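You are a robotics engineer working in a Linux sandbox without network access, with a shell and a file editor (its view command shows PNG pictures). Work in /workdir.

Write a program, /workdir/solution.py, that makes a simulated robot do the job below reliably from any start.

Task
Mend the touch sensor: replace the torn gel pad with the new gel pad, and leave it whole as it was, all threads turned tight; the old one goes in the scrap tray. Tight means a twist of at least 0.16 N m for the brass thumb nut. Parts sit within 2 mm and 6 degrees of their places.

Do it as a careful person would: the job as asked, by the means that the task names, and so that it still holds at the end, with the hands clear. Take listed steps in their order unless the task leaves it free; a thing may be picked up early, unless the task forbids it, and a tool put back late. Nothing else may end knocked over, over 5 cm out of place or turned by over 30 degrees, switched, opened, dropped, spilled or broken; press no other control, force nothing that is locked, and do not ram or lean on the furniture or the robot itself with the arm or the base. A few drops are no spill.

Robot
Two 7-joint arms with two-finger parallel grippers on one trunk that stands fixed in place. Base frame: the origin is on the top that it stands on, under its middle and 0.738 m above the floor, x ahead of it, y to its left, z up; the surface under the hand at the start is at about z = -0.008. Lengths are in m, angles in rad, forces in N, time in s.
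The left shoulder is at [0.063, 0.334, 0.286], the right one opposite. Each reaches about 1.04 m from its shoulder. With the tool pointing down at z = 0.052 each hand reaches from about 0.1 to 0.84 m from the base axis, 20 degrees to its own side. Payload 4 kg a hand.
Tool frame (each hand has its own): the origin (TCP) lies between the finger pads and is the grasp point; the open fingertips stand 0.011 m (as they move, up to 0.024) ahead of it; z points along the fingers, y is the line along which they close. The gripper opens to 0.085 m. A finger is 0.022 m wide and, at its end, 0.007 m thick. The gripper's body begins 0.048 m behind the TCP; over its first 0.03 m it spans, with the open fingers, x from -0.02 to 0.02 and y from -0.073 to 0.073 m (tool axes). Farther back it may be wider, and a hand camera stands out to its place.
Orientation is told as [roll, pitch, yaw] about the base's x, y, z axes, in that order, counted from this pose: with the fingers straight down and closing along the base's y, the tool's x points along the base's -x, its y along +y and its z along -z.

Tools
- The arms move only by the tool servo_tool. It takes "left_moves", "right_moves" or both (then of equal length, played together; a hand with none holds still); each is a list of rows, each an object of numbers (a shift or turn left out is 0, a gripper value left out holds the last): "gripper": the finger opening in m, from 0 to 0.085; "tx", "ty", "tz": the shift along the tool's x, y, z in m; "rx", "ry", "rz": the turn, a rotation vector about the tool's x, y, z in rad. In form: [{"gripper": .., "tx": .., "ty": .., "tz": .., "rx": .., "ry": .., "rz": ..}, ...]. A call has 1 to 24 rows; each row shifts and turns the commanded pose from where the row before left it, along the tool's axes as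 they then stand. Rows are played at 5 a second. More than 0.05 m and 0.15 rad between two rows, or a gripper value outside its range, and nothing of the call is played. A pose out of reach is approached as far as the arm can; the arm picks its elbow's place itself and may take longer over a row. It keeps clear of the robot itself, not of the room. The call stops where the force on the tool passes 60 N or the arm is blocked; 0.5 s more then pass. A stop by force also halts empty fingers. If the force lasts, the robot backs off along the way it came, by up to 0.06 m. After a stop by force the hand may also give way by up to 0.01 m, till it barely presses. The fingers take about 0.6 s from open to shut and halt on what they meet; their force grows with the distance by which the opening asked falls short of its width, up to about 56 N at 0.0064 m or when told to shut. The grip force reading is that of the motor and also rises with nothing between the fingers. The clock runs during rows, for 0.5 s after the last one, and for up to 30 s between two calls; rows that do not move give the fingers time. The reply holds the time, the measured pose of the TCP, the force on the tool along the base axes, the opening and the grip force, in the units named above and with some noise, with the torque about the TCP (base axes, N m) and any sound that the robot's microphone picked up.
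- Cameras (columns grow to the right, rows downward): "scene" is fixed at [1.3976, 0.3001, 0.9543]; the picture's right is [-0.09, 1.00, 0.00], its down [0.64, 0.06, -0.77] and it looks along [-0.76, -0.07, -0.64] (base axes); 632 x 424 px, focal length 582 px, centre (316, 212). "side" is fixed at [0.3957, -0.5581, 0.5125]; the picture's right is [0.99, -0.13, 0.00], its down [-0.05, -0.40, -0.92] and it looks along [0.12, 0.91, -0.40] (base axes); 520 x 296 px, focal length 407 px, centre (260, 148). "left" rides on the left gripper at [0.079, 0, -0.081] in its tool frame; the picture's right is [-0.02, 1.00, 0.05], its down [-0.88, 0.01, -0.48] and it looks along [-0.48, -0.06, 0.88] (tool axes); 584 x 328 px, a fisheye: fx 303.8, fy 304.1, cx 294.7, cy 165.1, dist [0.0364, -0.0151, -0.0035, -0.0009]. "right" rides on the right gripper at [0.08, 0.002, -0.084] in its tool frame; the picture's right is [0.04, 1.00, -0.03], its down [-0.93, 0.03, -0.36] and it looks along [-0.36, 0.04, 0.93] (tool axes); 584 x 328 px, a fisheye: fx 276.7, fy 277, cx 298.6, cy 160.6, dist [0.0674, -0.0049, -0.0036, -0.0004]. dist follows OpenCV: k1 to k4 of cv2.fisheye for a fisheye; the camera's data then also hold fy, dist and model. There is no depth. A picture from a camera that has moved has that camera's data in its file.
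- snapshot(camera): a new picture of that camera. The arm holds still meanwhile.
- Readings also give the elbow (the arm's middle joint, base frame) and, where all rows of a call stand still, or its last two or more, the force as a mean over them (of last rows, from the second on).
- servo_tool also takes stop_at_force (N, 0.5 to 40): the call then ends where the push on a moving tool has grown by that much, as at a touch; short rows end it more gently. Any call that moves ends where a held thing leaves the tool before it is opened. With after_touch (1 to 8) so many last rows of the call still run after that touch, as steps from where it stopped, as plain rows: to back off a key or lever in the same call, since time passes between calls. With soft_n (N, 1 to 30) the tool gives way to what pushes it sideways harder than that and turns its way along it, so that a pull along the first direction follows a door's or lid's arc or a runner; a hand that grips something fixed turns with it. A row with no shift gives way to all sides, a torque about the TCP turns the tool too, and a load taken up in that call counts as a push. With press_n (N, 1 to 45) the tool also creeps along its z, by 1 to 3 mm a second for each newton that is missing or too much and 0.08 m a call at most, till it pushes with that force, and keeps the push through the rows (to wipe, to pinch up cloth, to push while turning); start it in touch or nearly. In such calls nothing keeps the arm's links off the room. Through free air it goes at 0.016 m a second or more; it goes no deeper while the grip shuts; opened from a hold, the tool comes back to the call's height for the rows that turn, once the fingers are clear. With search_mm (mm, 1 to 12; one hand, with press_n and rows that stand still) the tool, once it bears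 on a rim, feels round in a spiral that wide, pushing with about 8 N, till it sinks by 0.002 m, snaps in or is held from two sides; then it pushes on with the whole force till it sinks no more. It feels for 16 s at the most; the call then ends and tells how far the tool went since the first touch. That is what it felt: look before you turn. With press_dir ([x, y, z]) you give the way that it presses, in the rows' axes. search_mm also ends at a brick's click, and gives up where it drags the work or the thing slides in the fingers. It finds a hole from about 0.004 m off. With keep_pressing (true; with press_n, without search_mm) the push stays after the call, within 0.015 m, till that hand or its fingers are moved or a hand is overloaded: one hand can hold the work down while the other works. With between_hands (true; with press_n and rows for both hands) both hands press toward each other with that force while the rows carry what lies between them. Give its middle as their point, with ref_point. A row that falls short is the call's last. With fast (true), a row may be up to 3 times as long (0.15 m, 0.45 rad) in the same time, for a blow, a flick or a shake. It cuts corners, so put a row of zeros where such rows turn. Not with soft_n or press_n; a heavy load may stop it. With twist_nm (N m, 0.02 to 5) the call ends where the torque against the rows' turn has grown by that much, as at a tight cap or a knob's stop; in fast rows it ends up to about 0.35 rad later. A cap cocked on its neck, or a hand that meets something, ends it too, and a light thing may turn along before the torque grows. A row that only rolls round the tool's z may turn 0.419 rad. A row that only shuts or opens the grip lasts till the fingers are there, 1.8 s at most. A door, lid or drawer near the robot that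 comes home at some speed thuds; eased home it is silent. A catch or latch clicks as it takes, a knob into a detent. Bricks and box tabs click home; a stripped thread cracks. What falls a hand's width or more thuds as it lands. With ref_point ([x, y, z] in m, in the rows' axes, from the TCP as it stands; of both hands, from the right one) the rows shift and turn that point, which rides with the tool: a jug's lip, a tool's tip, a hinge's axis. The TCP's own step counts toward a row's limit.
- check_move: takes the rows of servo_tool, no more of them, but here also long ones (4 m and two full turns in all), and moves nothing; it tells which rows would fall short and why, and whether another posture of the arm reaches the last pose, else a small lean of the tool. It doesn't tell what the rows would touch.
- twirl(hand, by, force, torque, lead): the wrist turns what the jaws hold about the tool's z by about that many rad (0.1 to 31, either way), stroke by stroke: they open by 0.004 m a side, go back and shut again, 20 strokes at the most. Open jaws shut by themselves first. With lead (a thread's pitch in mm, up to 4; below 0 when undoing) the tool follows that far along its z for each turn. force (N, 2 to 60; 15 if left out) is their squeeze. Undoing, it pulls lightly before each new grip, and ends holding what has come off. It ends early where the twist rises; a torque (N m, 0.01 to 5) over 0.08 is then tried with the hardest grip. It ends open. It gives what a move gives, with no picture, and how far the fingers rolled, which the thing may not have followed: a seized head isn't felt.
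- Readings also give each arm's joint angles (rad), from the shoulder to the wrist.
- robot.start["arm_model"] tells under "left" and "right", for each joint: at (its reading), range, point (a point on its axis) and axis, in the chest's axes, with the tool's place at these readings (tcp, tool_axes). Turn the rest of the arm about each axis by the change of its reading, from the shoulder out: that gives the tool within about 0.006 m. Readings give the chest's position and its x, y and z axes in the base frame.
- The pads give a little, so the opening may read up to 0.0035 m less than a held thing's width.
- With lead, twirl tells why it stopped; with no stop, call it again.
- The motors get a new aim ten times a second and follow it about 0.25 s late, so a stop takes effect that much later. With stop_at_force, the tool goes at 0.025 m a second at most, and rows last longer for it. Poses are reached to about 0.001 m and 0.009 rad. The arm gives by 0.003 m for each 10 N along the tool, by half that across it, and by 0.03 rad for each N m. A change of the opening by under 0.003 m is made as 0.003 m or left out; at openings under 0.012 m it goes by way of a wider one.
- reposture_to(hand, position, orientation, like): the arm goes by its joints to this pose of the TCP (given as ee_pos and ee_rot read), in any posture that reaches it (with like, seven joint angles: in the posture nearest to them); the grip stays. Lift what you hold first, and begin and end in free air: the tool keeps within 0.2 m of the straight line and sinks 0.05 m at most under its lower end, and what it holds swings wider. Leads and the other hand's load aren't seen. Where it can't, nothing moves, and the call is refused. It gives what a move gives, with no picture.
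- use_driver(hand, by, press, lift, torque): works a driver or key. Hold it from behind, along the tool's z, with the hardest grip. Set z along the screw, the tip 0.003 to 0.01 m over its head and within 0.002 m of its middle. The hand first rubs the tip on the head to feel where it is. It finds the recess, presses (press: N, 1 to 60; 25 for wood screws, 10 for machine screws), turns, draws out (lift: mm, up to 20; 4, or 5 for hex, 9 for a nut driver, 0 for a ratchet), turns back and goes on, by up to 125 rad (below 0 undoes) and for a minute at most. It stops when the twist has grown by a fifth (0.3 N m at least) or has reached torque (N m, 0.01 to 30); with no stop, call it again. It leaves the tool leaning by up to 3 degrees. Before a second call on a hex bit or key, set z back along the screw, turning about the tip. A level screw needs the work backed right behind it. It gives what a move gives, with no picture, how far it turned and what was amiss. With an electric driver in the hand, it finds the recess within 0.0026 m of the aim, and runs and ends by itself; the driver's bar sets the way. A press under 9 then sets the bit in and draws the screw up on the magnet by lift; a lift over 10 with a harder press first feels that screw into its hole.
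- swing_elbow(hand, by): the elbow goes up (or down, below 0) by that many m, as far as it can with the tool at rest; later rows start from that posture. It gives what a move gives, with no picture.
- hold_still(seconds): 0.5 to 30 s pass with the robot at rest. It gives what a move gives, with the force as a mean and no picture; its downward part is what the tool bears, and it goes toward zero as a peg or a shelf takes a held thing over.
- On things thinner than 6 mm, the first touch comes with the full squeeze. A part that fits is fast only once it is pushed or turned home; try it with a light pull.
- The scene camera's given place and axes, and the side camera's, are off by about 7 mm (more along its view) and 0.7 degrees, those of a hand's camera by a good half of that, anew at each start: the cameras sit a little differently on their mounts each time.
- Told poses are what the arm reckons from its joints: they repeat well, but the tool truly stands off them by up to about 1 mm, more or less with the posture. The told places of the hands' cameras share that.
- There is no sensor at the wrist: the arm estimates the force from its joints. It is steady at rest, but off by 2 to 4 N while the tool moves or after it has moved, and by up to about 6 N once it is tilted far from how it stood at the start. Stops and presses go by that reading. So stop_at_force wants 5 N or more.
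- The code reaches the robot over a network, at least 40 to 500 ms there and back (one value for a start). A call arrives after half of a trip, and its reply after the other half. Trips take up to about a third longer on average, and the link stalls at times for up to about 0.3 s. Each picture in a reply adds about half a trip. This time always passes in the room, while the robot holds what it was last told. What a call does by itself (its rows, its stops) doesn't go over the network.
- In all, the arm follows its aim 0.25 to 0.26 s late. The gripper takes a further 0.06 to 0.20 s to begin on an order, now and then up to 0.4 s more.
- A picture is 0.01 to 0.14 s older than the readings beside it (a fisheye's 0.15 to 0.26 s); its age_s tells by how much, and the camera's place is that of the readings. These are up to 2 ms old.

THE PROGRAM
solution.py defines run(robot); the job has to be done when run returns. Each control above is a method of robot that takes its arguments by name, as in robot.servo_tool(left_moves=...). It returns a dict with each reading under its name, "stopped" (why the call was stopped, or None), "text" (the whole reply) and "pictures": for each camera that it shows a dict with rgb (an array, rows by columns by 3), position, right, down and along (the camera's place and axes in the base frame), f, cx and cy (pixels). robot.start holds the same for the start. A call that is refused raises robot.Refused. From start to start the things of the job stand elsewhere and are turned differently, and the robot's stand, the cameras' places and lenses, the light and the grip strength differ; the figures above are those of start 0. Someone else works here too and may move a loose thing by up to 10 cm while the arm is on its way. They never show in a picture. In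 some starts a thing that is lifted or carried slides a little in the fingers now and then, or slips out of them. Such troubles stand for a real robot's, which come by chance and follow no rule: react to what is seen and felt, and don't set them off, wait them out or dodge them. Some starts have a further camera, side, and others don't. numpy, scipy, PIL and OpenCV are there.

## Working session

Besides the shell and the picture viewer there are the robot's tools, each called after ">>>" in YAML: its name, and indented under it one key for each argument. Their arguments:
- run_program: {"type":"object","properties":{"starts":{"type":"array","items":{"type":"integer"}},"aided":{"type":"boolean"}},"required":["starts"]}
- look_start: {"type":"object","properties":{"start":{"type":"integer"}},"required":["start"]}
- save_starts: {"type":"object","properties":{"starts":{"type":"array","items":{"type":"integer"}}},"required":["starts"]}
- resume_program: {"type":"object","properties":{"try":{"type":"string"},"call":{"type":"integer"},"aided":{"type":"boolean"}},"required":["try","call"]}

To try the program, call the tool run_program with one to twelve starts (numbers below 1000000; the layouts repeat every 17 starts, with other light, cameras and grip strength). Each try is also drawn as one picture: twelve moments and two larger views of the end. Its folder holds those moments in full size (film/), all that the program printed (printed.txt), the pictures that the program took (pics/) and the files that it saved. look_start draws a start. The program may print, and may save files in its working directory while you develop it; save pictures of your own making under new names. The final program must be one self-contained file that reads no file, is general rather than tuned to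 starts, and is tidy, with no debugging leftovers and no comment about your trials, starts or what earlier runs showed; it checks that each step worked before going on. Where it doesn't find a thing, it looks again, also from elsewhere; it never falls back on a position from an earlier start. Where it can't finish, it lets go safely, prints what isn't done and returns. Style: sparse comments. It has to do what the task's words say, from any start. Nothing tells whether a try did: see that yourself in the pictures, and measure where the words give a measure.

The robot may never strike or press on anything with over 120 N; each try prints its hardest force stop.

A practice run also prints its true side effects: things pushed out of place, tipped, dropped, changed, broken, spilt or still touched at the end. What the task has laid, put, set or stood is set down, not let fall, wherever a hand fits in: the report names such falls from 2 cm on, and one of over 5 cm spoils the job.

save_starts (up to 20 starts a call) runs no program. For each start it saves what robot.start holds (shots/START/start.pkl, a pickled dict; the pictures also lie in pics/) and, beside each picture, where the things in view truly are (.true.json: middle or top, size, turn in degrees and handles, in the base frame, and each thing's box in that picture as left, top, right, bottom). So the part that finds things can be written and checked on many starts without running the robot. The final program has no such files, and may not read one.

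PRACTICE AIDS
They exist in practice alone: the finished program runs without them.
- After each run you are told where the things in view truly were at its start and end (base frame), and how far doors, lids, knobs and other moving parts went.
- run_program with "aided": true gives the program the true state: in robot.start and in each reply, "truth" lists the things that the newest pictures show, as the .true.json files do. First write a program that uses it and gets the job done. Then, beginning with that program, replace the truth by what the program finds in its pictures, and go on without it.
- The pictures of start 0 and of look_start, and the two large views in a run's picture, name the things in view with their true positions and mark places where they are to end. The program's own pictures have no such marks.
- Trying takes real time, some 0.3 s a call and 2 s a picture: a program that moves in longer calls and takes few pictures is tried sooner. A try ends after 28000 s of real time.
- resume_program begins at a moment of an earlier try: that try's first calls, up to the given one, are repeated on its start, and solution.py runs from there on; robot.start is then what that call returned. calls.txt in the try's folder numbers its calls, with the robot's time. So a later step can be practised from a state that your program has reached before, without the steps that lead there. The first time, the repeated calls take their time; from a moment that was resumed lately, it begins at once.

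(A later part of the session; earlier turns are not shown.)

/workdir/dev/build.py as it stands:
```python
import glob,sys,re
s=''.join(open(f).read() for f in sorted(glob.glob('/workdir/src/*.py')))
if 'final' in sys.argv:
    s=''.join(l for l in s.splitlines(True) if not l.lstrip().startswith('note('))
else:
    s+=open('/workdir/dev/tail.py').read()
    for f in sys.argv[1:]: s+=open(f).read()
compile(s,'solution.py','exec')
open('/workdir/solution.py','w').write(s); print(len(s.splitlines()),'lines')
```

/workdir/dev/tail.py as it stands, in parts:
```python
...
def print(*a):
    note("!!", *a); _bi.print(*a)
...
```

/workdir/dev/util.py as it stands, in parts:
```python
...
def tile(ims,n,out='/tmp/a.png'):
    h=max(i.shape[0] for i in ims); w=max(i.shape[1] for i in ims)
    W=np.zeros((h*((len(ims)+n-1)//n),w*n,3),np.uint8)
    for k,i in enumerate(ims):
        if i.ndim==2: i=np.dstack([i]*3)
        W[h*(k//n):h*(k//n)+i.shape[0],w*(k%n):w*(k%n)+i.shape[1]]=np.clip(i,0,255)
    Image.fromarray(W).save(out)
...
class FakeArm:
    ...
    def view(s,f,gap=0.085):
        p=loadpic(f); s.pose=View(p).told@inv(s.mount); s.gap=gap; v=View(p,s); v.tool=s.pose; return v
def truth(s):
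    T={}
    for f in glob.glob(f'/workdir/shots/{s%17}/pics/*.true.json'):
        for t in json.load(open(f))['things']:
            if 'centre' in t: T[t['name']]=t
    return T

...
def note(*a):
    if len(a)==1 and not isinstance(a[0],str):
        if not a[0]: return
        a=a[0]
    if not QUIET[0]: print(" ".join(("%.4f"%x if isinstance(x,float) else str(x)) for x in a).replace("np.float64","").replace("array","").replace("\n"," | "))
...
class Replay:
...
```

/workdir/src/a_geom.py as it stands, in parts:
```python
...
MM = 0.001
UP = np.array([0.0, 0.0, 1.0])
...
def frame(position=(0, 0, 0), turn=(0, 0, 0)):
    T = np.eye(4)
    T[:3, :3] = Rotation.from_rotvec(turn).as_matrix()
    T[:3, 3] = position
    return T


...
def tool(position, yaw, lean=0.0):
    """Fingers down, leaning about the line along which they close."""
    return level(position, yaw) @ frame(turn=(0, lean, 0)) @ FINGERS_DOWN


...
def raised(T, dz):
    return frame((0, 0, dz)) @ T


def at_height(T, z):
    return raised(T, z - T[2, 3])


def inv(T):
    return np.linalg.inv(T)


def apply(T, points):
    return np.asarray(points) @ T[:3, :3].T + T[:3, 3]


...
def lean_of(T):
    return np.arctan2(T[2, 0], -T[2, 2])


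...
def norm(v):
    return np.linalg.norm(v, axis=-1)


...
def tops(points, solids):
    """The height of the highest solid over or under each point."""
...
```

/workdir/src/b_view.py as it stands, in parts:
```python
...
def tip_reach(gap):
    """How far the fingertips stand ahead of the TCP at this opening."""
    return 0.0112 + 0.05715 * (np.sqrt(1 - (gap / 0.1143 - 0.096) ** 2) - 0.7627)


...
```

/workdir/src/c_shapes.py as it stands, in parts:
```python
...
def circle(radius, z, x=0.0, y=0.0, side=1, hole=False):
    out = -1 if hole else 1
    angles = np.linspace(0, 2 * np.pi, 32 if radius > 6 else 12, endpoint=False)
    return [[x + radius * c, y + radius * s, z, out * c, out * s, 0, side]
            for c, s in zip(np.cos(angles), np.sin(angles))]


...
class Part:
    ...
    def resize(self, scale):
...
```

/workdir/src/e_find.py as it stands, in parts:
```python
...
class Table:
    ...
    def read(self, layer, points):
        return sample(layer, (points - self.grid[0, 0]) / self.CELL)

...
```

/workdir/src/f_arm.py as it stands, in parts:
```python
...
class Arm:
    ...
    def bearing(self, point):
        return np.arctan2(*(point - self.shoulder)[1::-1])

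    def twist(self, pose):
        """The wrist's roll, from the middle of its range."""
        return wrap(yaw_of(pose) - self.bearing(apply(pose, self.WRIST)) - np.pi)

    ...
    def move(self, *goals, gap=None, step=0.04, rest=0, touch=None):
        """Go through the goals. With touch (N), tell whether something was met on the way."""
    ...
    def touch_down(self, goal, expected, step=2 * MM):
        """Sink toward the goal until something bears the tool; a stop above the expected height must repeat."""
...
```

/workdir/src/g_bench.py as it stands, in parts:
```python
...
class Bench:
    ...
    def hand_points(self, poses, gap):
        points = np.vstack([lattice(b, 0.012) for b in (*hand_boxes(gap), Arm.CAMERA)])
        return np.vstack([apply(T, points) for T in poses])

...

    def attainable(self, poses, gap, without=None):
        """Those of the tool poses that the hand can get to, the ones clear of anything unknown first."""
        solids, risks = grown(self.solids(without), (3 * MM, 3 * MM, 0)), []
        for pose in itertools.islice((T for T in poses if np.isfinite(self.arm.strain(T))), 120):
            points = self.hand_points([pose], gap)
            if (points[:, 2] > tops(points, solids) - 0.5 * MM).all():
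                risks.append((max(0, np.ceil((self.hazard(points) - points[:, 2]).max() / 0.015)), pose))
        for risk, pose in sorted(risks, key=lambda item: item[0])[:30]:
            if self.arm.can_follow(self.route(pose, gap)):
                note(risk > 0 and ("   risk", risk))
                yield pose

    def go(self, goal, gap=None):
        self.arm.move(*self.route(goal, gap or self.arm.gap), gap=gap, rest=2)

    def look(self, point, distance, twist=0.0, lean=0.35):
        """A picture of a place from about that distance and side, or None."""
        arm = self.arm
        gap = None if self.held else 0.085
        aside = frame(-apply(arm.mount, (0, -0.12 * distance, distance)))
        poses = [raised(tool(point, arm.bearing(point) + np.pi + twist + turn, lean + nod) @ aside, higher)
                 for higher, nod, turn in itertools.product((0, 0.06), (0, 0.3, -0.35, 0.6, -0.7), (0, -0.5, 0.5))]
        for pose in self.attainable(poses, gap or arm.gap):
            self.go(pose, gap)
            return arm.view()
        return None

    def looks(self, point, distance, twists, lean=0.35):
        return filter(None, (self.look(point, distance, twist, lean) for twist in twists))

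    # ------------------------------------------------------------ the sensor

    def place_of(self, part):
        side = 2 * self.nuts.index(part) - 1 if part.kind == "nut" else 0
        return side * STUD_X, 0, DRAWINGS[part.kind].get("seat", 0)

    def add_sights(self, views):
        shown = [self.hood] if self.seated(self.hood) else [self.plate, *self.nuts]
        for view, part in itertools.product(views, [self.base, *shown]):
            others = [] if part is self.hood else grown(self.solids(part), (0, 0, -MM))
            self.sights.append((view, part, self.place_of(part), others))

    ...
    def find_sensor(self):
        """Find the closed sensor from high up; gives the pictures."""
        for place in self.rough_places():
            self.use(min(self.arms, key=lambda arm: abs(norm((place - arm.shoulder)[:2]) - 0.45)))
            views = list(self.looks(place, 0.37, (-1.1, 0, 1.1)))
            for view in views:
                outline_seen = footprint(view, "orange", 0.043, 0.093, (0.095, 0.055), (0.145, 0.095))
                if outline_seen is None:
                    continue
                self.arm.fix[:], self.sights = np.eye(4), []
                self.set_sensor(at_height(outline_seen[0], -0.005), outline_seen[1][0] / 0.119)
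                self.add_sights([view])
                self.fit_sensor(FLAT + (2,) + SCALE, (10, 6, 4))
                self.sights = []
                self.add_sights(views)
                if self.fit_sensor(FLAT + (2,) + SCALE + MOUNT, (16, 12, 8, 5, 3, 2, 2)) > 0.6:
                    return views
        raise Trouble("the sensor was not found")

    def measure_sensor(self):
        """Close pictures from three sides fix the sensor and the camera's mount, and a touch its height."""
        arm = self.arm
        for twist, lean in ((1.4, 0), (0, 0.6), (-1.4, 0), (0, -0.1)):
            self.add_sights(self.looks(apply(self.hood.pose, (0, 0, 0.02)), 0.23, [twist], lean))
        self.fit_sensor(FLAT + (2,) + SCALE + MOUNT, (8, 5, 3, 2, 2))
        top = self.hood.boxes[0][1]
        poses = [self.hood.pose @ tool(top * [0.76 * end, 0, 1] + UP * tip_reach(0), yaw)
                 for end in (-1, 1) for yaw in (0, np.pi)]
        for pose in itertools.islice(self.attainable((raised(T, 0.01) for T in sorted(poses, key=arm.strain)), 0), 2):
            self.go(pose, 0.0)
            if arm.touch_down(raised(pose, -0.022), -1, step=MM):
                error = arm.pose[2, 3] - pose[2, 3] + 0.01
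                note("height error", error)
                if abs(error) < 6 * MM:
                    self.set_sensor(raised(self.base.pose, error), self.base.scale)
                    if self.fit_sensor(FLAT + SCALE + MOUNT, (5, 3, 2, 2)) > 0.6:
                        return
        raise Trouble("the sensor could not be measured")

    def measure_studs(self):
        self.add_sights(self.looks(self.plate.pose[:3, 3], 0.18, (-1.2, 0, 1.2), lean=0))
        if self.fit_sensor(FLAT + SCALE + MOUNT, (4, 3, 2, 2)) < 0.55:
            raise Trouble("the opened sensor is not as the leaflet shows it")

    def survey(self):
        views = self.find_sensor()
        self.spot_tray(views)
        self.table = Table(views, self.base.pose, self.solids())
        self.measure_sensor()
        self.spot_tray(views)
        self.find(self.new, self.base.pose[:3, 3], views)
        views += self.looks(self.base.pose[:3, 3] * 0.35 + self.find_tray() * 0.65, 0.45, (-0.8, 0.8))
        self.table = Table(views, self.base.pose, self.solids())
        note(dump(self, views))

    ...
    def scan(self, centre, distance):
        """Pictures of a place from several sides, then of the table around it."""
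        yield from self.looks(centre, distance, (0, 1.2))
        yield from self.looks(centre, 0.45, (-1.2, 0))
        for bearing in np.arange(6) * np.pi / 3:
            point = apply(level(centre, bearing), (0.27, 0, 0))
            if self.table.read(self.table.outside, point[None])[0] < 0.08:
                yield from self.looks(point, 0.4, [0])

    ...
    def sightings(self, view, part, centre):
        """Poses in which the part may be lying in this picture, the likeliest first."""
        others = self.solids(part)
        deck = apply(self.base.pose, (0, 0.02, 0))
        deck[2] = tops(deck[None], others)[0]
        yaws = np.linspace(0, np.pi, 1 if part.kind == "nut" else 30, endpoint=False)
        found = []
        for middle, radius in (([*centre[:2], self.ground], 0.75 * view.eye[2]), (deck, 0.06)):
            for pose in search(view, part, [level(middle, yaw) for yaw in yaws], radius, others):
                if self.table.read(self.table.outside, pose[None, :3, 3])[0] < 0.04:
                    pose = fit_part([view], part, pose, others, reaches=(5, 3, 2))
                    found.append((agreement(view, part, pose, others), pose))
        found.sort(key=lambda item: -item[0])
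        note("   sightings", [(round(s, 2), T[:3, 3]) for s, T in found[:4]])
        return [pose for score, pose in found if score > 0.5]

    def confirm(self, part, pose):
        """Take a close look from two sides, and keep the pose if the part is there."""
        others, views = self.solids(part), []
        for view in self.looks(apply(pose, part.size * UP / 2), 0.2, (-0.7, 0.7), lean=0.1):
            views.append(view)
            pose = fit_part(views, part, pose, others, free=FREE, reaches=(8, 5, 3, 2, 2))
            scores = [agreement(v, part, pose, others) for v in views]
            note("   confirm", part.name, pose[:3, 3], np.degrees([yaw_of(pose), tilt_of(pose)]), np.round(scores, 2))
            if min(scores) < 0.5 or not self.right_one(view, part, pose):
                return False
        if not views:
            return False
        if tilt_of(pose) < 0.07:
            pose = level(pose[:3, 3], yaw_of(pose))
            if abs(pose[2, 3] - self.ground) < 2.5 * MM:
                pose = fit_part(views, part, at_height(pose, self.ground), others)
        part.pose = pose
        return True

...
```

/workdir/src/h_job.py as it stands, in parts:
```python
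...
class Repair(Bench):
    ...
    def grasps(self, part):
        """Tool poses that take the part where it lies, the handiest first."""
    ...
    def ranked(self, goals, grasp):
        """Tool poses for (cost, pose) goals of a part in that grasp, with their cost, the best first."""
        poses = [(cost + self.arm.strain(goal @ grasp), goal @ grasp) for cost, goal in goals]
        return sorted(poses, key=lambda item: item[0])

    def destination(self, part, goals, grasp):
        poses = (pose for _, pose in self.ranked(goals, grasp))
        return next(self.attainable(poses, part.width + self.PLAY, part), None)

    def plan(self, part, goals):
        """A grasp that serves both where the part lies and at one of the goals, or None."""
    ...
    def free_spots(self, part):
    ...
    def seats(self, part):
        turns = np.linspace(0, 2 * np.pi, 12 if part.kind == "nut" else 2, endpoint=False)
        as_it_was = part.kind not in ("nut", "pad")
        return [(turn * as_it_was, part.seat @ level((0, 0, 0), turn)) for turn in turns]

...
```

View /tmp/a.png

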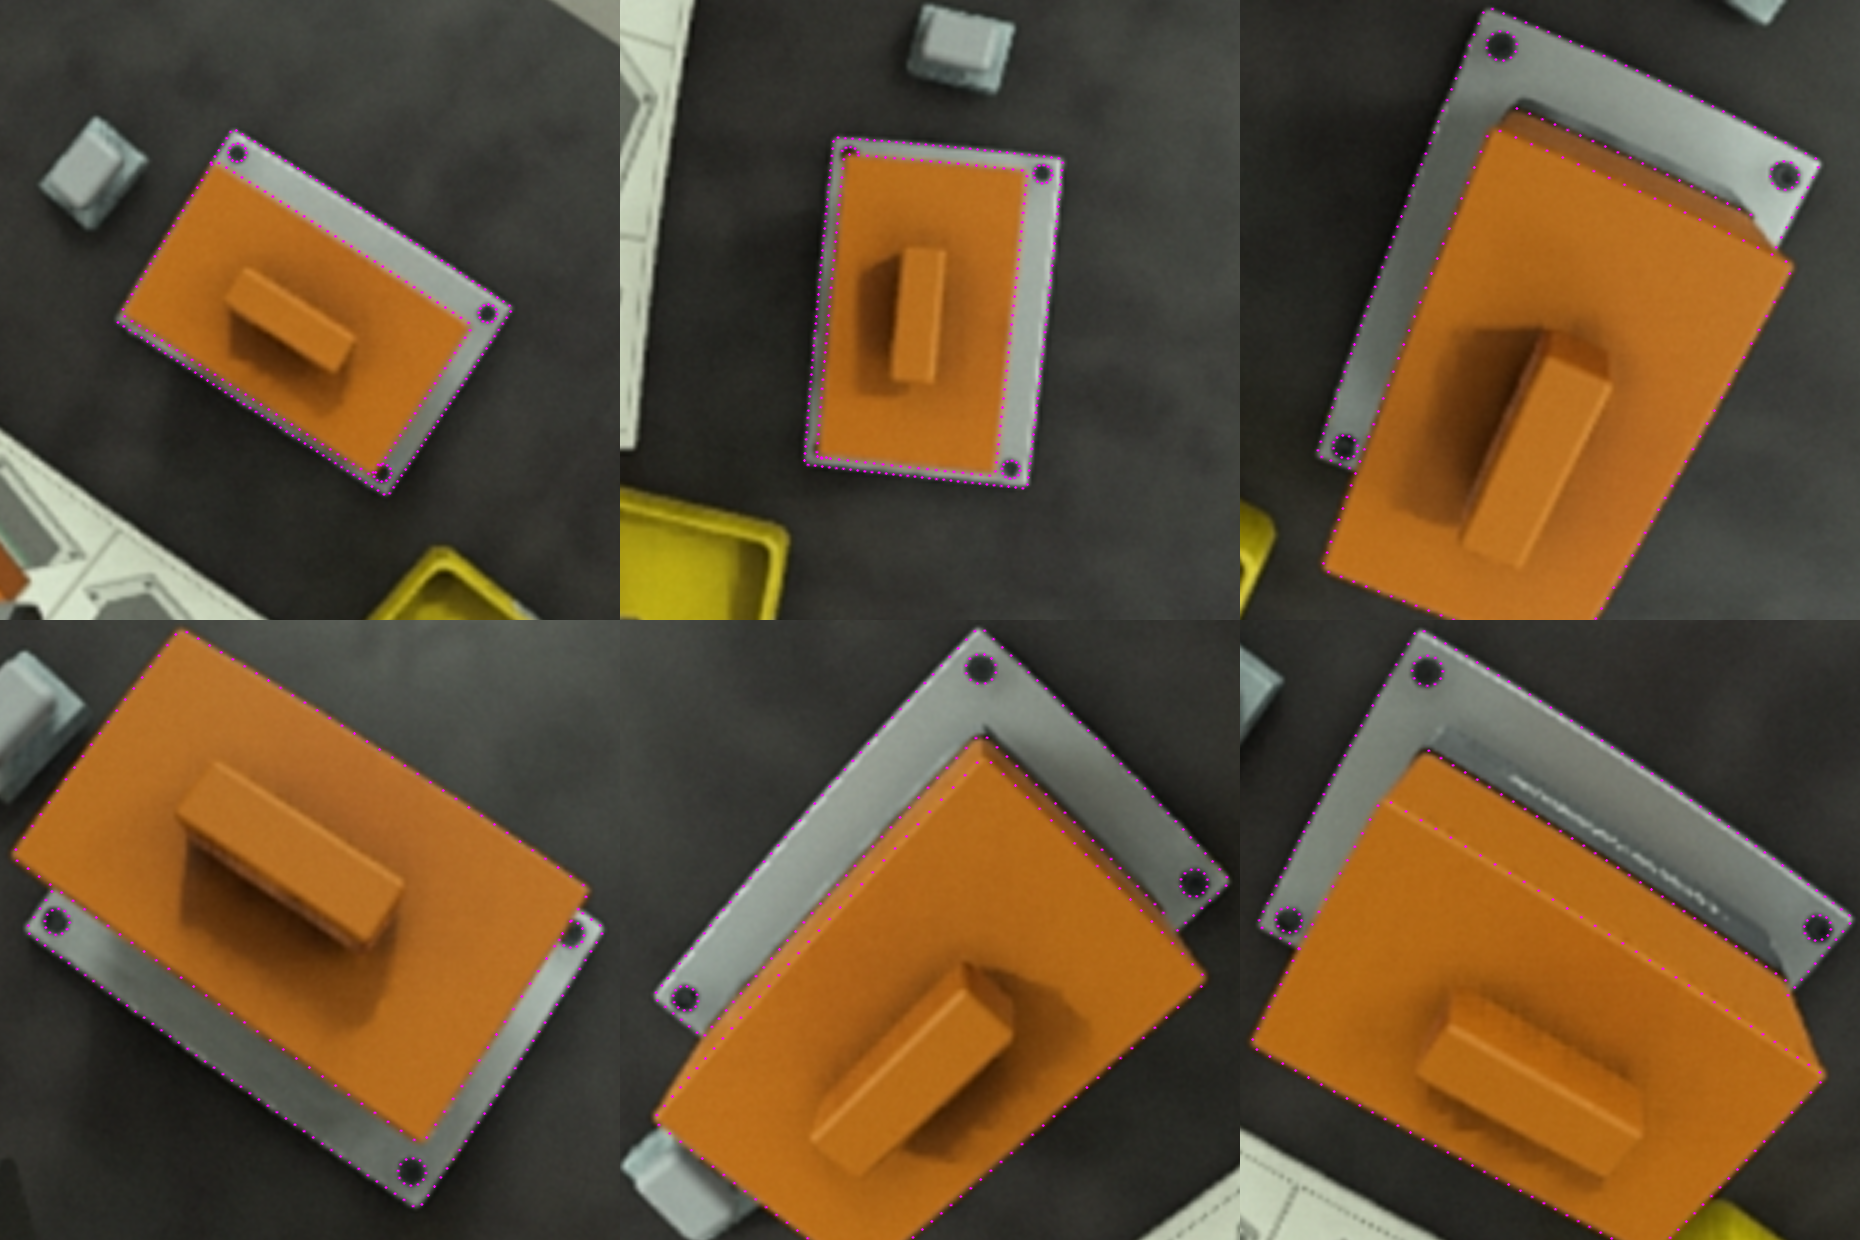

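```bash
cd /workdir/dev; cat > calls.py <<'E'
from util import *
r=Replay(sys.argv[1])
for n in range(int(sys.argv[2]),min(len(r.calls),int(sys.argv[3])+1)):
    name,k,d=r.calls[n]; h=k.get('hand') or ('left' if 'left_moves' in k else 'right')
    kk={a:(len(b) if 'moves' in a else b) for a,b in k.items()}
    ex=[l[:200] for l in d['text'].split('\n') if not l.startswith(('left_','right_','chest','t:','left joints','right joints','every row'))]
    if name=='check_move' and not ex: continue
    print(n,name,kk,*[d.get(f'{h}_{x}') for x in ('ee_pos','ee_rot','contact_force','finger_gap','grasp_force')+(('joint angles',) if len(sys.argv)>4 else ()) if f'{h}_{x}' in d],ex if name!='snapshot' else [(t['name'],t['centre'],t['yaw'],t['tilt']) for t in d.get('truth') or [] if 'centre' in t and t['name'] not in('leaflet','scrap tray')])
E
python3 calls.py 008_start0 62 68 j | cut -c1-420;  python3 calls.py 008_start0 27 29; python3 calls.py 008_start11 27 29
cd ..; python3 - <<'E'
p='src/g_bench.py'; s=open(p).read()
s=s.replace('''    def attainable(self, poses, gap, without=None):''','''    def attainable(self, poses, gap, without=None, margin=0.0):''')
s=s.replace('''            points = self.hand_points([pose], gap)
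            if (points''','''            points = self.hand_points([raised(pose, -margin)], gap)
            if (points''')
a=s.index("    def look(self"); b=s.index("    # ------------------------------------------------------------ the sensor")
s=s[:a]+'''    def look(self, point, distance, twist, lean=0.35, aside=0.0):
        """A picture of a place from about that distance and side, or None."""
        arm = self.arm
        gap = None if self.held else 0.085
        back = frame(-apply(arm.mount, np.array([aside, -0.12, 1]) * distance))
        poses = [raised(tool(point, arm.bearing(point) + np.pi + twist + turn, lean + nod) @ back, higher)
                 for higher, nod, turn in itertools.product((0, 0.07), (0, 0.3, -0.35, 0.6, -0.7), (0, -0.5, 0.5))]
        for pose in itertools.islice(self.attainable(poses, gap or arm.gap, margin=0.02), 3):
            try:
                self.go(pose, gap)
                return arm.view()
            except Trouble:
                if self.held:
                    raise
        return None

    def looks(self, point, distance, *angles):
        return filter(None, (self.look(point, distance, *np.atleast_1d(angle)) for angle in angles))

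'''+s[b:]
s=s.replace("self.looks(place, 0.37, (-1.1, 0, 1.1))","self.looks(place, 0.37, 0, (-1.1, 0.35, 0.25), (1.1, 0.35, 0.25))")
s=s.replace('''        for twist, lean in ((1.4, 0), (0, 0.6), (-1.4, 0), (0, -0.1)):
            self.add_sights(self.looks(apply(self.hood.pose, (0, 0, 0.02)), 0.23, [twist], lean))
''','''        self.add_sights(self.looks(apply(self.hood.pose, (0, 0, 0.02)), 0.21,
                                   (1.4, -0.1), (0, 0.8), (0, 0.2, 0.55), (0, 0.2, -0.55), (-1.4, -0.1)))
''')
s=s.replace("self.looks(self.plate.pose[:3, 3], 0.18, (-1.2, 0, 1.2), lean=0)","self.looks(self.plate.pose[:3, 3], 0.17, (-1.3, 0), (0, 0), (1.3, 0))")
s=s.replace("0.65, 0.45, (-0.8, 0.8))","0.65, 0.45, -0.8, 0.8)").replace("distance, (0, 1.2))","distance, 0, 1.2)").replace("0.45, (-1.2, 0))","0.45, -1.2, 0)").replace("self.looks(point, 0.4, [0])","self.looks(point, 0.4, 0)").replace("0.2, (-0.7, 0.7), lean=0.1)","0.2, (-0.7, 0.05), (0.7, 0.05))")
s=s.replace('''                if self.table.read(self.table.outside, pose[None, :3, 3])[0] < 0.04:
''','''                if self.could_lie(part, pose, others):
''')
s=s.replace('''    def confirm(self''','''    def could_lie(self, part, pose, others):
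        """Amid bare table, and not inside anything else."""
        middle, face = apply(pose, part.size * UP / 2), apply(pose, part.face)
        around = middle + np.array(circle(norm(part.size[:2]) / 2 / MM + 22, 0))[:, :3] * MM
        on_table = self.table.read(self.table.outside, around) < 0.004
        return on_table.mean() > 0.4 and (tops(face, others) < face[:, 2] + 0.003).all()

    def confirm(self''')
open(p,'w').write(s)
E
cat > dev/only_survey.py <<'E'
def _run(robot):
    job = Repair(robot); job.survey(); arm = job.arm
    for p in (job.hood, job.nuts[0]):
        s = job.ranked(job.free_spots(p), inv(p.pose) @ job.grasps(p)[0]); note("spots", p.name, [(round(c, 2), T[:2, 3]) for c, T in s[:3]])
    T = at_height(job.destination(p, job.free_spots(p), inv(p.pose) @ job.grasps(p)[0]), job.ground + tip_reach(0))
    job.go(raised(T, 0.01), 0.0); arm.touch_down(raised(T, -0.012), -1, step=MM); note("table", arm.pose[2, 3] - tip_reach(0))
    job.hood.pose = job.plate.pose = job.ring.pose = job.torn.pose = job.nuts[0].pose = job.nuts[1].pose = None
    arm.move(raised(arm.aim, 0.2))
    g = job.plan(job.new, job.seats(job.new)); print("pad grasp", g is not None and np.round([job.arm.twist(g), lean_of(g)], 2))
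_LIMIT = 700
E
python3 dev/build.py dev/only_survey.py
```

```text
62 servo_tool {'left_moves': 14} [0.5085, 0.2797, 0.2043] [0.0, 0.103, 2.33] [0.8, 0.6, 1.5] 0.0853 0.1 [-0.71, 0.857, -1.435, 1.703, 0.873, 1.279, -0.063] []
63 snapshot {'camera': 'left'} [('new gel pad', [0.598, 0.289, 0.004], -59.0, 0), ('dust hood', [0.498, 0.207, 0.074], 40.0, 0)]
65 servo_tool {'left_moves': 4} [0.5085, 0.2798, 0.2043] [0.0, 0.103, 2.33] [0.9, 0.7, 1.4] 0.0853 0.1 [-0.71, 0.855, -1.435, 1.703, 0.873, 1.279, -0.063] []
66 snapshot {'camera': 'left'} [('new gel pad', [0.598, 0.289, 0.004], -59.0, 0), ('dust hood', [0.498, 0.207, 0.074], 40.0, 0)]
68 servo_tool {'left_moves': 24} [0.1079, 0.1852, 0.2602] [0.005, 0.637, 2.971] [-2.1, -1.6, 1.4] 0.0853 0.1 [-0.377, 0.182, -2.761, 2.396, 0.569, 1.381, -2.477] ["left hand out of reach, approached as far as the arm can: row 24 (row 24: the arm would meet the robot's body; short by 0.016 m and 0.035 rad)"]
27 servo_tool {'left_moves': 12} [0.5328, 0.2358, 0.1223] [0.0, -0.003, -2.443] [0.2, 0.5, 1.3] 0.0 45.1 []
28 servo_tool {'left_moves': 22, 'stop_at_force': 7} [0.5327, 0.236, 0.1117] [0.0, -0.003, -2.445] [0.2, 0.5, 2.4] 0.0 44.8 ["stopped in row 16 (left hand): the force on the tool changed by as much as was asked; the commanded pose now lies on the row's line, as far along as the tool got"]
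29 servo_tool {'left_moves': 11, 'stop_at_force': 7} [0.5328, 0.236, 0.1117] [0.0, -0.003, -2.445] [0.1, 0.6, 2.3] 0.0 44.8 ["stopped in row 5 (left hand): the force on the tool changed by as much as was asked; the commanded pose now lies on the row's line, as far along as the tool got"]
27 servo_tool {'right_moves': 8} [0.366, -0.4807, 0.1243] [0.0, -0.004, 2.337] [0.7, 1.1, 1.1] 0.0 76.4 []
28 servo_tool {'right_moves': 22, 'stop_at_force': 7} [0.3657, -0.4805, 0.1134] [0.0, -0.002, 2.337] [-0.4, 0.9, 2.0] 0.0 85.1 ["stopped in row 15 (right hand): the force on the tool changed by as much as was asked; the commanded pose now lies on the row's line, as far along as the tool got"]
29 servo_tool {'right_moves': 12, 'stop_at_force': 7} [0.3658, -0.4805, 0.1134] [-0.002, -0.002, 2.333] [-0.2, 1.0, 1.6] 0.0 85.5 ["stopped in row 4 (right hand): the force on the tool changed by as much as was asked; the commanded pose now lies on the row's line, as far along as the tool got"]
1347 lines
```

>>> run_program:
  starts: [0,2,3,4,7,8,9,10,11,12,15,16]
  aided: true

```text
start 0: the program ran to its end; ended at 103 s after 55 calls; force stops 0; side effects: none; picture: runs/009_start0/film.png
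truly, at the start (base frame, m): new gel pad middle [0.598, 0.289, 0.004], turned -59.0 degrees; dust hood middle [0.498, 0.207, 0.074], turned 40.0 degrees; scrap tray top [0.275, 0.183, -0.004], turned 34.0 degrees; leaflet middle [0.444, 0.464, 0.121], turned 38.0 degrees; scrap tray middle [0.275, 0.183, 0.007], turned 34.0 degrees
truly, at the end (base frame, m): new gel pad middle [0.598, 0.289, 0.004], turned -59.0 degrees; dust hood middle [0.498, 0.207, 0.074], turned 40.0 degrees; scrap tray top [0.275, 0.183, -0.004], turned 34.0 degrees; scrap tray middle [0.275, 0.183, 0.007], turned 34.0 degrees; leaflet middle [0.444, 0.464, 0.121], turned 38.0 degrees
pad grasp [-0.95  0.  ]
wall 93

start 2: the program ran to its end; ended at 107 s after 58 calls; force stops 0; side effects: none; picture: runs/009_start2/film.png
truly, at the start (base frame, m): new gel pad middle [0.054, 0.07, 0.01], turned -155.0 degrees; dust hood middle [0.162, -0.005, 0.079], turned 130.0 degrees; scrap tray top [0.271, -0.175, 0.001], turned 157.0 degrees; scrap tray middle [0.271, -0.175, 0.011], turned 157.0 degrees
truly, at the end (base frame, m): new gel pad middle [0.054, 0.07, 0.01], turned -155.0 degrees; dust hood middle [0.162, -0.005, 0.079], turned 130.0 degrees; scrap tray top [0.271, -0.175, 0.001], turned 157.0 degrees; scrap tray middle [0.271, -0.175, 0.011], turned 157.0 degrees; leaflet middle [-0.126, -0.12, 0.128], turned 126.0 degrees
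pad grasp [2.23 0.2 ]
wall 100

start 3: the program ran to its end; ended at 105 s after 88 calls; force stops 0; side effects: touch sensor leaflet is still touched; picture: runs/009_start3/film.png
truly, at the start (base frame, m): new gel pad middle [0.745, 0.341, 0.003], turned 66.0 degrees; dust hood middle [0.59, 0.299, 0.068], turned 41.0 degrees; scrap tray top [0.405, 0.148, -0.004], turned 48.0 degrees; leaflet middle [0.419, 0.45, 0.131], turned 41.0 degrees; scrap tray middle [0.405, 0.148, 0.007], turned 48.0 degrees
truly, at the end (base frame, m): new gel pad middle [0.745, 0.341, 0.003], turned 66.0 degrees; dust hood middle [0.59, 0.299, 0.068], turned 41.0 degrees; scrap tray top [0.405, 0.148, -0.004], turned 48.0 degrees; scrap tray middle [0.405, 0.148, 0.007], turned 48.0 degrees; leaflet middle [0.419, 0.45, 0.131], turned 41.0 degrees
Traceback (most recent call last):
  File "solution.py", line 1334, in run
    try: _run(r)
         ~~~~^^^
  File "solution.py", line 1343, in _run
    job.go(raised(T, 0.01), 0.0); arm.touch_down(raised(T, -0.012), -1, step=MM); note("table", arm.pose[2, 3] - tip_reach(0))
    ~~~~~~^^^^^^^^^^^^^^^^^^^^^^
  File "solution.py", line 778, in go
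    self.arm.move(*self.route(goal, gap or self.arm.gap), gap=gap, rest=2)
    ~~~~~~~~~~~~~^^^^^^^^^^^^^^^^^^^^^^^^^^^^^^^^^^^^^^^^^^^^^^^^^^^^^^^^^
  File "solution.py", line 663, in move
    raise Trouble(self.stopped or "the arm fell short")
<run_path>.Trouble: the arm fell short

wall 102

start 4: the program ran to its end; ended at 114 s after 55 calls; force stops 0; side effects: none; picture: runs/009_start4/film.png
truly, at the start (base frame, m): new gel pad middle [0.601, 0.404, 0.004], turned 54.0 degrees; dust hood middle [0.486, 0.305, 0.068], turned 46.0 degrees; scrap tray top [0.331, 0.193, -0.004], turned 11.0 degrees; leaflet middle [0.362, 0.569, 0.131], turned 41.0 degrees; scrap tray middle [0.331, 0.193, 0.007], turned 11.0 degrees
truly, at the end (base frame, m): new gel pad middle [0.601, 0.404, 0.004], turned 54.0 degrees; dust hood middle [0.486, 0.305, 0.068], turned 46.0 degrees; scrap tray top [0.331, 0.193, -0.004], turned 11.0 degrees; leaflet middle [0.362, 0.569, 0.131], turned 41.0 degrees; scrap tray middle [0.331, 0.193, 0.007], turned 11.0 degrees
pad grasp [ 0.81 -0.05]
wall 102

start 7: the program ran to its end; ended at 122 s after 55 calls; force stops 0; side effects: none; picture: runs/009_start7/film.png
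truly, at the start (base frame, m): new gel pad middle [0.622, 0.4, 0.01], turned 143.0 degrees; dust hood middle [0.52, 0.268, 0.083], turned 52.0 degrees; scrap tray top [0.458, 0.053, 0.001], turned 71.0 degrees; leaflet middle [0.387, 0.527, 0.137], turned 61.0 degrees; scrap tray middle [0.458, 0.053, 0.011], turned 71.0 degrees
truly, at the end (base frame, m): new gel pad middle [0.622, 0.4, 0.01], turned 143.0 degrees; dust hood middle [0.52, 0.268, 0.083], turned 52.0 degrees; scrap tray top [0.458, 0.053, 0.001], turned 71.0 degrees; scrap tray middle [0.458, 0.053, 0.011], turned 71.0 degrees; leaflet middle [0.387, 0.527, 0.137], turned 61.0 degrees
pad grasp [-0.77  0.  ]
wall 107

start 8: the program ran to its end; ended at 100 s after 55 calls; force stops 0; side effects: none; picture: runs/009_start8/film.png
truly, at the start (base frame, m): new gel pad middle [0.727, 0.504, 0.007], turned -15.0 degrees; dust hood middle [0.547, 0.422, 0.074], turned 51.0 degrees; scrap tray top [0.492, 0.221, -0.001], turned 50.0 degrees; leaflet middle [0.264, 0.556, 0.139], turned 44.0 degrees; scrap tray middle [0.492, 0.221, 0.009], turned 50.0 degrees
truly, at the end (base frame, m): new gel pad middle [0.727, 0.504, 0.007], turned -15.0 degrees; dust hood middle [0.547, 0.422, 0.074], turned 51.0 degrees; scrap tray top [0.492, 0.221, -0.001], turned 50.0 degrees; leaflet middle [0.264, 0.556, 0.139], turned 44.0 degrees; scrap tray middle [0.492, 0.221, 0.009], turned 50.0 degrees
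pad grasp [-0.52  0.  ]
wall 92

start 9: the program ran to its end; ended at 102 s after 54 calls; force stops 0; side effects: none; picture: runs/009_start9/film.png
truly, at the start (base frame, m): new gel pad middle [0.776, 0.507, 0.002], turned -173.0 degrees; dust hood middle [0.651, 0.345, 0.067], turned 41.0 degrees; scrap tray top [0.501, 0.148, -0.006], turned 18.0 degrees; leaflet middle [0.432, 0.485, 0.126], turned 30.0 degrees; scrap tray middle [0.501, 0.148, 0.004], turned 18.0 degrees
truly, at the end (base frame, m): new gel pad middle [0.776, 0.507, 0.002], turned -173.0 degrees; dust hood middle [0.651, 0.345, 0.067], turned 41.0 degrees; scrap tray top [0.501, 0.148, -0.006], turned 18.0 degrees; scrap tray middle [0.501, 0.148, 0.004], turned 18.0 degrees; leaflet middle [0.432, 0.485, 0.126], turned 30.0 degrees
pad grasp [-0.13  0.2 ]
wall 94

start 10: the program ran to its end; ended at 115 s after 55 calls; force stops 0; side effects: none; picture: runs/009_start10/film.png
truly, at the start (base frame, m): new gel pad middle [0.527, 0.596, 0.008], turned 78.0 degrees; dust hood middle [0.575, 0.415, 0.083], turned 52.0 degrees; scrap tray top [0.433, 0.23, -0.001], turned 55.0 degrees; leaflet middle [0.344, 0.618, 0.137], turned 61.0 degrees; scrap tray middle [0.433, 0.23, 0.009], turned 55.0 degrees
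truly, at the end (base frame, m): new gel pad middle [0.527, 0.596, 0.008], turned 78.0 degrees; dust hood middle [0.575, 0.415, 0.083], turned 52.0 degrees; scrap tray top [0.433, 0.23, -0.001], turned 55.0 degrees; leaflet middle [0.344, 0.618, 0.137], turned 61.0 degrees; scrap tray middle [0.433, 0.23, 0.009], turned 55.0 degrees
pad grasp [0.85 0.  ]
wall 105

start 11: the program ran to its end; ended at 122 s after 57 calls; force stops 0; side effects: none; picture: runs/009_start11/film.png
truly, at the start (base frame, m): new gel pad middle [0.274, -0.577, 0.01], turned 60.0 degrees; dust hood middle [0.336, -0.449, 0.076], turned -46.0 degrees; scrap tray top [0.196, -0.259, 0.002], turned -70.0 degrees; leaflet middle [0.546, -0.274, 0.124], turned -56.0 degrees; scrap tray middle [0.196, -0.259, 0.012], turned -70.0 degrees
truly, at the end (base frame, m): new gel pad middle [0.274, -0.577, 0.01], turned 60.0 degrees; dust hood middle [0.336, -0.449, 0.076], turned -46.0 degrees; scrap tray top [0.196, -0.259, 0.002], turned -70.0 degrees; leaflet middle [0.546, -0.274, 0.124], turned -56.0 degrees; scrap tray middle [0.196, -0.259, 0.012], turned -70.0 degrees
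pad grasp [1.91 0.  ]
wall 103

start 12: the program ran to its end; ended at 132 s after 55 calls; force stops 0; side effects: none; picture: runs/009_start12/film.png
truly, at the start (base frame, m): new gel pad middle [0.594, 0.458, 0.007], turned -108.0 degrees; dust hood middle [0.597, 0.287, 0.081], turned 40.0 degrees; scrap tray top [0.436, 0.18, -0.003], turned 52.0 degrees; leaflet middle [0.373, 0.511, 0.133], turned 31.0 degrees; scrap tray middle [0.436, 0.18, 0.008], turned 52.0 degrees
truly, at the end (base frame, m): new gel pad middle [0.594, 0.458, 0.007], turned -108.0 degrees; dust hood middle [0.597, 0.287, 0.081], turned 40.0 degrees; scrap tray top [0.436, 0.18, -0.003], turned 52.0 degrees; scrap tray middle [0.436, 0.18, 0.008], turned 52.0 degrees; leaflet middle [0.373, 0.511, 0.133], turned 31.0 degrees
pad grasp [1.02 0.  ]
wall 107

start 15: the program ran to its end; ended at 117 s after 59 calls; force stops 0; side effects: none; picture: runs/009_start15/film.png
truly, at the start (base frame, m): new gel pad middle [0.107, 0.212, 0.004], turned -75.0 degrees; dust hood middle [0.144, 0.065, 0.077], turned 96.0 degrees; scrap tray top [0.216, -0.158, -0.005], turned 95.0 degrees; scrap tray middle [0.216, -0.158, 0.006], turned 95.0 degrees
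truly, at the end (base frame, m): new gel pad middle [0.107, 0.212, 0.004], turned -75.0 degrees; dust hood middle [0.144, 0.065, 0.077], turned 96.0 degrees; scrap tray top [0.216, -0.158, -0.005], turned 95.0 degrees; leaflet middle [-0.188, 0.103, 0.123], turned 100.0 degrees; scrap tray middle [0.216, -0.158, 0.006], turned 95.0 degrees
pad grasp [0.45 0.4 ]
wall 106

start 16: the program ran to its end; ended at 102 s after 55 calls; force stops 0; side effects: none; picture: runs/009_start16/film.png
truly, at the start (base frame, m): new gel pad middle [0.666, 0.185, 0.009], turned -118.0 degrees; dust hood middle [0.615, 0.3, 0.076], turned 42.0 degrees; scrap tray top [0.473, 0.06, 0.001], turned -2.0 degrees; leaflet middle [0.403, 0.456, 0.131], turned 58.0 degrees; scrap tray middle [0.473, 0.06, 0.011], turned -2.0 degrees
truly, at the end (base frame, m): new gel pad middle [0.666, 0.185, 0.009], turned -118.0 degrees; dust hood middle [0.615, 0.3, 0.076], turned 42.0 degrees; scrap tray top [0.473, 0.06, 0.001], turned -2.0 degrees; scrap tray middle [0.473, 0.06, 0.011], turned -2.0 degrees; leaflet middle [0.403, 0.456, 0.131], turned 58.0 degrees
pad grasp [1.35 0.01]
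wall 91
```

```bash
cd /workdir/dev; cat > t3.py <<'E'
from util import *
import re
ims=[]
for s in (0, 2, 3, 4, 7, 8, 9, 10, 11, 12, 15, 16):
    L=open(f'../runs/009_start{s}/log.txt').read().split('\n'); T=truth(s); h=T['dust hood']; z0=T['scrap tray']['foot_top_z'][0]
    S=[[float(x) for x in re.findall(r'-?\d+\.\d*',l.split('sensor')[1])] for l in L if '] sensor' in l]
    g=lambda k:[l.split(k)[1].strip() for l in L if k in l]
    el=[(d['left_elbow'][2] if s not in(11,15) else d['right_elbow'][2], (d['left_joint angles'] if s not in(11,15) else d['right_joint angles'])[2]) for n,k,d in Replay(f'009_start{s}').calls[5:] if 'left_elbow' in d]
    print(s,'true s %.3f %.3f z %.3f'%(h['size'][0]/.1188,(h['foot_top_z'][1]-z0)/.116,z0),'| vis',S[2][4],S[2][2],'| touch',S[3][4],S[3][2],'dxy',np.round((np.array(S[3][:2])-h['centre'][:2])*1000,1),'herr',g('height error'),'table',g('] table'),'elbow',min(el)[0],max(abs(e[1]) for e in el))
    ims.append(cv2.resize(np.array(Image.open(f'../runs/009_start{s}/table.png')),None,fx=1.8,fy=1.8))
tile(ims,4)
E
python3 t3.py; grep -c check ../runs/009_start3/log.txt; grep -v check ../runs/009_start3/log.txt | cut -c1-200 | tail -9;  grep check ../runs/009_start3/log.txt | sed -n '1p;10p;30p'; python3 calls.py 009_start3 4 88 j | grep servo | cut -c1-300
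```

```text
0 true s 1.002 1.000 z -0.008 | vis 1.0048 -0.009 | touch 1.0056 -0.0101 dxy [-0.6 -0.1] herr ['-0.0010'] table ['-0.0089'] elbow 0.5258 1.283
2 true s 1.002 0.991 z -0.002 | vis 1.0007 -0.0031 | touch 1.001 -0.004 dxy [ 0.1 -0.8] herr ['-0.0009'] table ['-0.0027'] elbow 0.568 1.063
3 true s 0.934 0.931 z -0.008 | vis 0.9338 -0.0086 | touch 0.9348 -0.0098 dxy [-0.4 -0.2] herr ['-0.0012'] table [] elbow 0.3587 2.323
4 true s 0.934 0.931 z -0.008 | vis 0.9393 -0.009 | touch 0.9393 -0.009 dxy [-0.2  0.3] herr ['-0.0000'] table ['-0.0077'] elbow 0.581 0.998
7 true s 1.044 1.034 z -0.002 | vis 1.0489 -0.0036 | touch 1.0499 -0.0042 dxy [-0.4  0.6] herr ['-0.0006'] table ['-0.0029'] elbow 0.5432 1.412
8 true s 0.968 0.966 z -0.005 | vis 0.9685 -0.0064 | touch 0.9699 -0.0074 dxy [0.3 0.7] herr ['-0.0010'] table ['-0.0054'] elbow 0.4791 1.208
9 true s 0.943 0.931 z -0.009 | vis 0.9436 -0.0107 | touch 0.9438 -0.0109 dxy [ 0.4 -0.3] herr ['-0.0002'] table ['-0.0094'] elbow 0.4431 1.676
10 true s 1.069 1.060 z -0.004 | vis 1.0769 -0.0063 | touch 1.0774 -0.0066 dxy [0.7 0.5] herr ['-0.0003'] table ['-0.0051'] elbow 0.586 0.923
11 true s 0.960 0.948 z -0.001 | vis 0.9589 -0.0037 | touch 0.9589 -0.0037 dxy [0.5 0. ] herr ['-0.0001'] table ['-0.0021'] elbow 0.592 0.679
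12 true s 1.077 1.069 z -0.006 | vis 1.0809 -0.0082 | touch 1.0827 -0.0091 dxy [ 0.2 -0.2] herr ['-0.0009'] table ['-0.0075'] elbow 0.5533 1.03
15 true s 1.044 1.043 z -0.009 | vis 1.0527 -0.0106 | touch 1.0529 -0.0111 dxy [0.3 0.1] herr ['-0.0005'] table ['-0.0093'] elbow 0.5479 0.892
16 true s 0.960 0.957 z -0.002 | vis 0.966 -0.0026 | touch 0.9685 -0.0044 dxy [-0.3 -2.1] herr ['-0.0018'] table ['-0.0024'] elbow 0.5381 1.183
32
[ 60   64.9] sensor [ 0.5896  0.2988 -0.0098] 41.0307 0.9348 [ 0.0007 -0.0019 -0.0044] [0.0016 0.011  0.0059] [0.99 0.92 0.99 0.98 0.99 0.99 0.99 0.96 0.96 0.97 1.   0.97 1.   0.97]
[ 60   64.9]    sightings [((0.83), ([ 0.7458,  0.3401, -0.0098])), ((0.83), ([ 0.7458,  0.3401, -0.0098])), ((0.83), ([ 0.7458,  0.3401, -0.0098]))]
[ 65   68.8]    confirm new gel pad [ 0.7451  0.3402 -0.007 ] [65.2313  7.8366] [0.98]
[ 68   72.1]    confirm new gel pad [ 0.7449  0.3401 -0.009 ] [65.4078  2.2406] [0.9  0.91]
[ 80   87.5] tray [ 0.4015  0.1443 -0.0058] 47.8323 [0.1622 0.1158]
[ 86   95.7] spots dust hood [((1.61), ([0.3046, 0.0138])), ((1.62), ([ 0.3196, -0.0012])), ((1.63), ([0.6196, 0.1638]))]
[ 86   95.7] spots first thumb nut [((0.53), ([0.6346, 0.2088])), ((0.6), ([0.6046, 0.1788])), ((0.63), ([0.5446, 0.1488]))]
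[ 88  104.8]    miss [ 0.0041 -0.0008 -0.0093] [0.012  0.017  0.0024] 0.704] | left joints allow a turn about the tool's z of: [0.524, -6.283] | the left upper arm leant on something, up to 53 N | che
[ 88  104.8] !! Traceback (most recent call last): |   File "solution.py", line 1334, in run |     try: _run(r) |          ~~~~^^^ |   File "solution.py", line 1343, in _run |     job.go(raised(T, 0.0
[ 29   52.4]    check left hand would fall short: row 6, 7, 8, 9 (row 6: joint 6, 7 at its end (1 is at the shoulder); short by 0.004 m and 0.035 rad; another posture of th [0.6069 0.3087 0.1712]
[ 38   52.4]    check left hand would fall short: row 7, 8, 9, 10, 11 (row 7: joint 7 at its end (1 is at the shoulder); short by 0.011 m and 0.122 rad; another posture of  [0.5996 0.3738 0.1461]
[ 62   64.9]    check left hand would fall short: row 7, 8, 9, 10 (row 7: joint 7 at its end (1 is at the shoulder); short by 0.018 m and 0.262 rad; another posture of the  [0.7516 0.3726 0.1076]
6 servo_tool {'left_moves': 12} [0.5305, 0.3453, 0.3382] [-0.003, 0.354, 3.101] [0.0, 2.5, 1.3] 0.0851 0.0 [-0.168, 0.143, -0.133, 1.667, -0.005, 0.979, 0.08] []
9 servo_tool {'left_moves': 16} [0.6833, 0.4186, 0.3317] [0.003, 0.349, 2.009] [-1.1, 1.9, 0.7] 0.0851 0.0 [-0.412, 0.803, -0.33, 0.658, -0.103, 1.623, 1.312] []
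12 servo_tool {'left_moves': 24} [0.4765, 0.3246, 0.3313] [-0.004, 0.358, -2.157] [-0.7, 0.5, 0.1] 0.0851 0.2 [0.389, 0.155, 0.152, 1.676, 0.337, 1.21, -1.328] []
13 servo_tool {'left_moves': 4} [0.4611, 0.3175, 0.3315] [0.0, 0.352, -2.081] [-0.3, 0.6, -0.1] 0.0851 0.0 [0.417, 0.141, 0.147, 1.688, 0.34, 1.246, -1.433] []
16 servo_tool {'left_moves': 10} [0.5696, 0.2957, 0.1707] [0.0, -0.099, -1.796] [-0.9, 2.2, -2.2] 0.0851 0.1 [0.063, 0.609, 0.094, 1.468, -0.168, 1.096, -1.251] []
19 servo_tool {'left_moves': 24} [0.5172, 0.365, 0.131] [-0.002, 0.803, 2.574] [-1.5, 1.3, -0.2] 0.0851 0.1 [-1.206, 0.824, -0.997, 2.276, 0.374, -0.098, 0.731] ['the left wrist leant on something, up to 60 N', 'stops so far: 1', 'stopped in row 24 (left hand): the arm was blocked; the commanded pos
21 servo_tool {'left_moves': 14} [0.4933, 0.2742, 0.1193] [-0.003, 0.796, -2.7] [-0.5, -0.7, 1.2] 0.0851 0.1 [0.433, 0.562, -0.182, 2.4, -1.23, -0.803, 0.298] ['the left wrist leant on something, up to 12 N', 'stops so far: 1']
24 servo_tool {'left_moves': 13} [0.561, 0.4347, 0.1533] [0.002, 0.197, 3.087] [-1.6, 0.1, -1.4] 0.0851 0.1 [-0.833, 0.733, -0.97, 1.705, -2.391, -0.888, 2.798] ['stops so far: 1']
27 servo_tool {'left_moves': 10} [0.5351, 0.2059, 0.1723] [0.002, 0.197, 3.087] [-0.4, 2.4, 0.8] 0.0851 0.0 [-0.307, 0.625, -0.909, 1.754, -2.41, -0.908, 2.295] ['stops so far: 1']
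58 servo_tool {'left_moves': 12} [0.6214, 0.3261, 0.1155] [-0.002, 0.004, -2.428] [-0.9, 1.1, 0.4] 0.0 39.5 [-0.339, 0.88, -0.682, 1.333, -2.569, -1.126, 2.018] ['stops so far: 1']
59 servo_tool {'left_moves': 22, 'stop_at_force': 7} [0.6209, 0.3266, 0.1048] [-0.002, 0.004, -2.428] [-1.8, 1.2, 1.2] 0.0 40.3 [-0.339, 0.894, -0.681, 1.344, -2.557, -1.105, 2.009] ['stops so far: 1', "stopped in row 16 (left hand): the force on the tool changed by as much as was asked; the command
60 servo_tool {'left_moves': 11, 'stop_at_force': 7} [0.6208, 0.3266, 0.1048] [-0.002, 0.004, -2.428] [-2.0, 1.1, 0.7] 0.0 40.1 [-0.34, 0.894, -0.682, 1.346, -2.555, -1.105, 2.007] ['stops so far: 1', "stopped in row 5 (left hand): the force on the tool changed by as much as was asked; the commanded
64 servo_tool {'left_moves': 12} [0.7214, 0.3627, 0.1072] [0.002, 0.049, 2.966] [-2.0, 1.1, -0.5] 0.0851 0.0 [-0.346, 1.127, -0.873, 0.901, -2.356, -1.333, 3.005] ['stops so far: 1']
67 servo_tool {'left_moves': 12} [0.7132, 0.3356, 0.1066] [-0.003, 0.051, -2.426] [-2.0, 2.0, -0.5] 0.0851 0.0 [-0.243, 1.065, -0.691, 0.937, -2.48, -1.286, 2.094] ['stops so far: 1']
70 servo_tool {'left_moves': 14} [0.5248, 0.3334, 0.2437] [0.005, 0.349, 3.088] [-0.3, 0.3, 0.3] 0.0851 0.0 [-0.862, 0.435, -1.138, 1.874, -2.527, -0.798, 2.653] ['stops so far: 1']
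73 servo_tool {'left_moves': 18} [0.5341, 0.2511, 0.2437] [-0.002, 0.351, -2.002] [-1.2, -0.1, -0.9] 0.0851 0.1 [-0.024, 0.524, -0.642, 1.548, -2.457, -1.288, 1.204] ['stops so far: 1']
78 servo_tool {'left_moves': 24} [0.5632, 0.3761, 0.3337] [0.004, 0.349, 2.386] [-1.7, 1.9, -0.7] 0.0851 0.1 [-0.763, 1.295, -2.313, 1.417, -1.773, -1.976, 3.061] ['stops so far: 1']
79 servo_tool {'left_moves': 2} [0.5631, 0.3756, 0.3339] [0.004, 0.347, 2.386] [-1.6, 1.7, -0.6] 0.0851 0.1 [-0.763, 1.293, -2.311, 1.417, -1.773, -1.976, 3.06] ['stops so far: 1']
82 servo_tool {'left_moves': 8} [0.4686, 0.28, 0.3364] [0.003, 0.351, 2.025] [-0.4, 1.3, 0.2] 0.0851 0.1 [-0.731, 1.236, -2.323, 1.649, -2.037, -1.887, 3.047] ['stops so far: 1']
85 servo_tool {'left_moves': 24} [0.3862, 0.1978, 0.3367] [0.003, 0.348, -2.655] [-0.1, 0.7, 0.7] 0.0851 0.0 [-0.548, 0.585, -1.871, 1.824, -2.255, -1.628, 1.248] ['stops so far: 1']
88 servo_tool {'left_moves': 20} [0.6387, 0.2082, 0.034] [-0.012, 0.017, 2.808] [-1.4, 1.1, 0.9] 0.0 39.9 [-0.302, 1.41, -1.443, 1.278, -1.742, -1.491, 2.515] ['the left upper arm leant on something, up to 53 N', 'hardest press of base, trunk or arm so far: 53 N', 'stops so far: 1']
```

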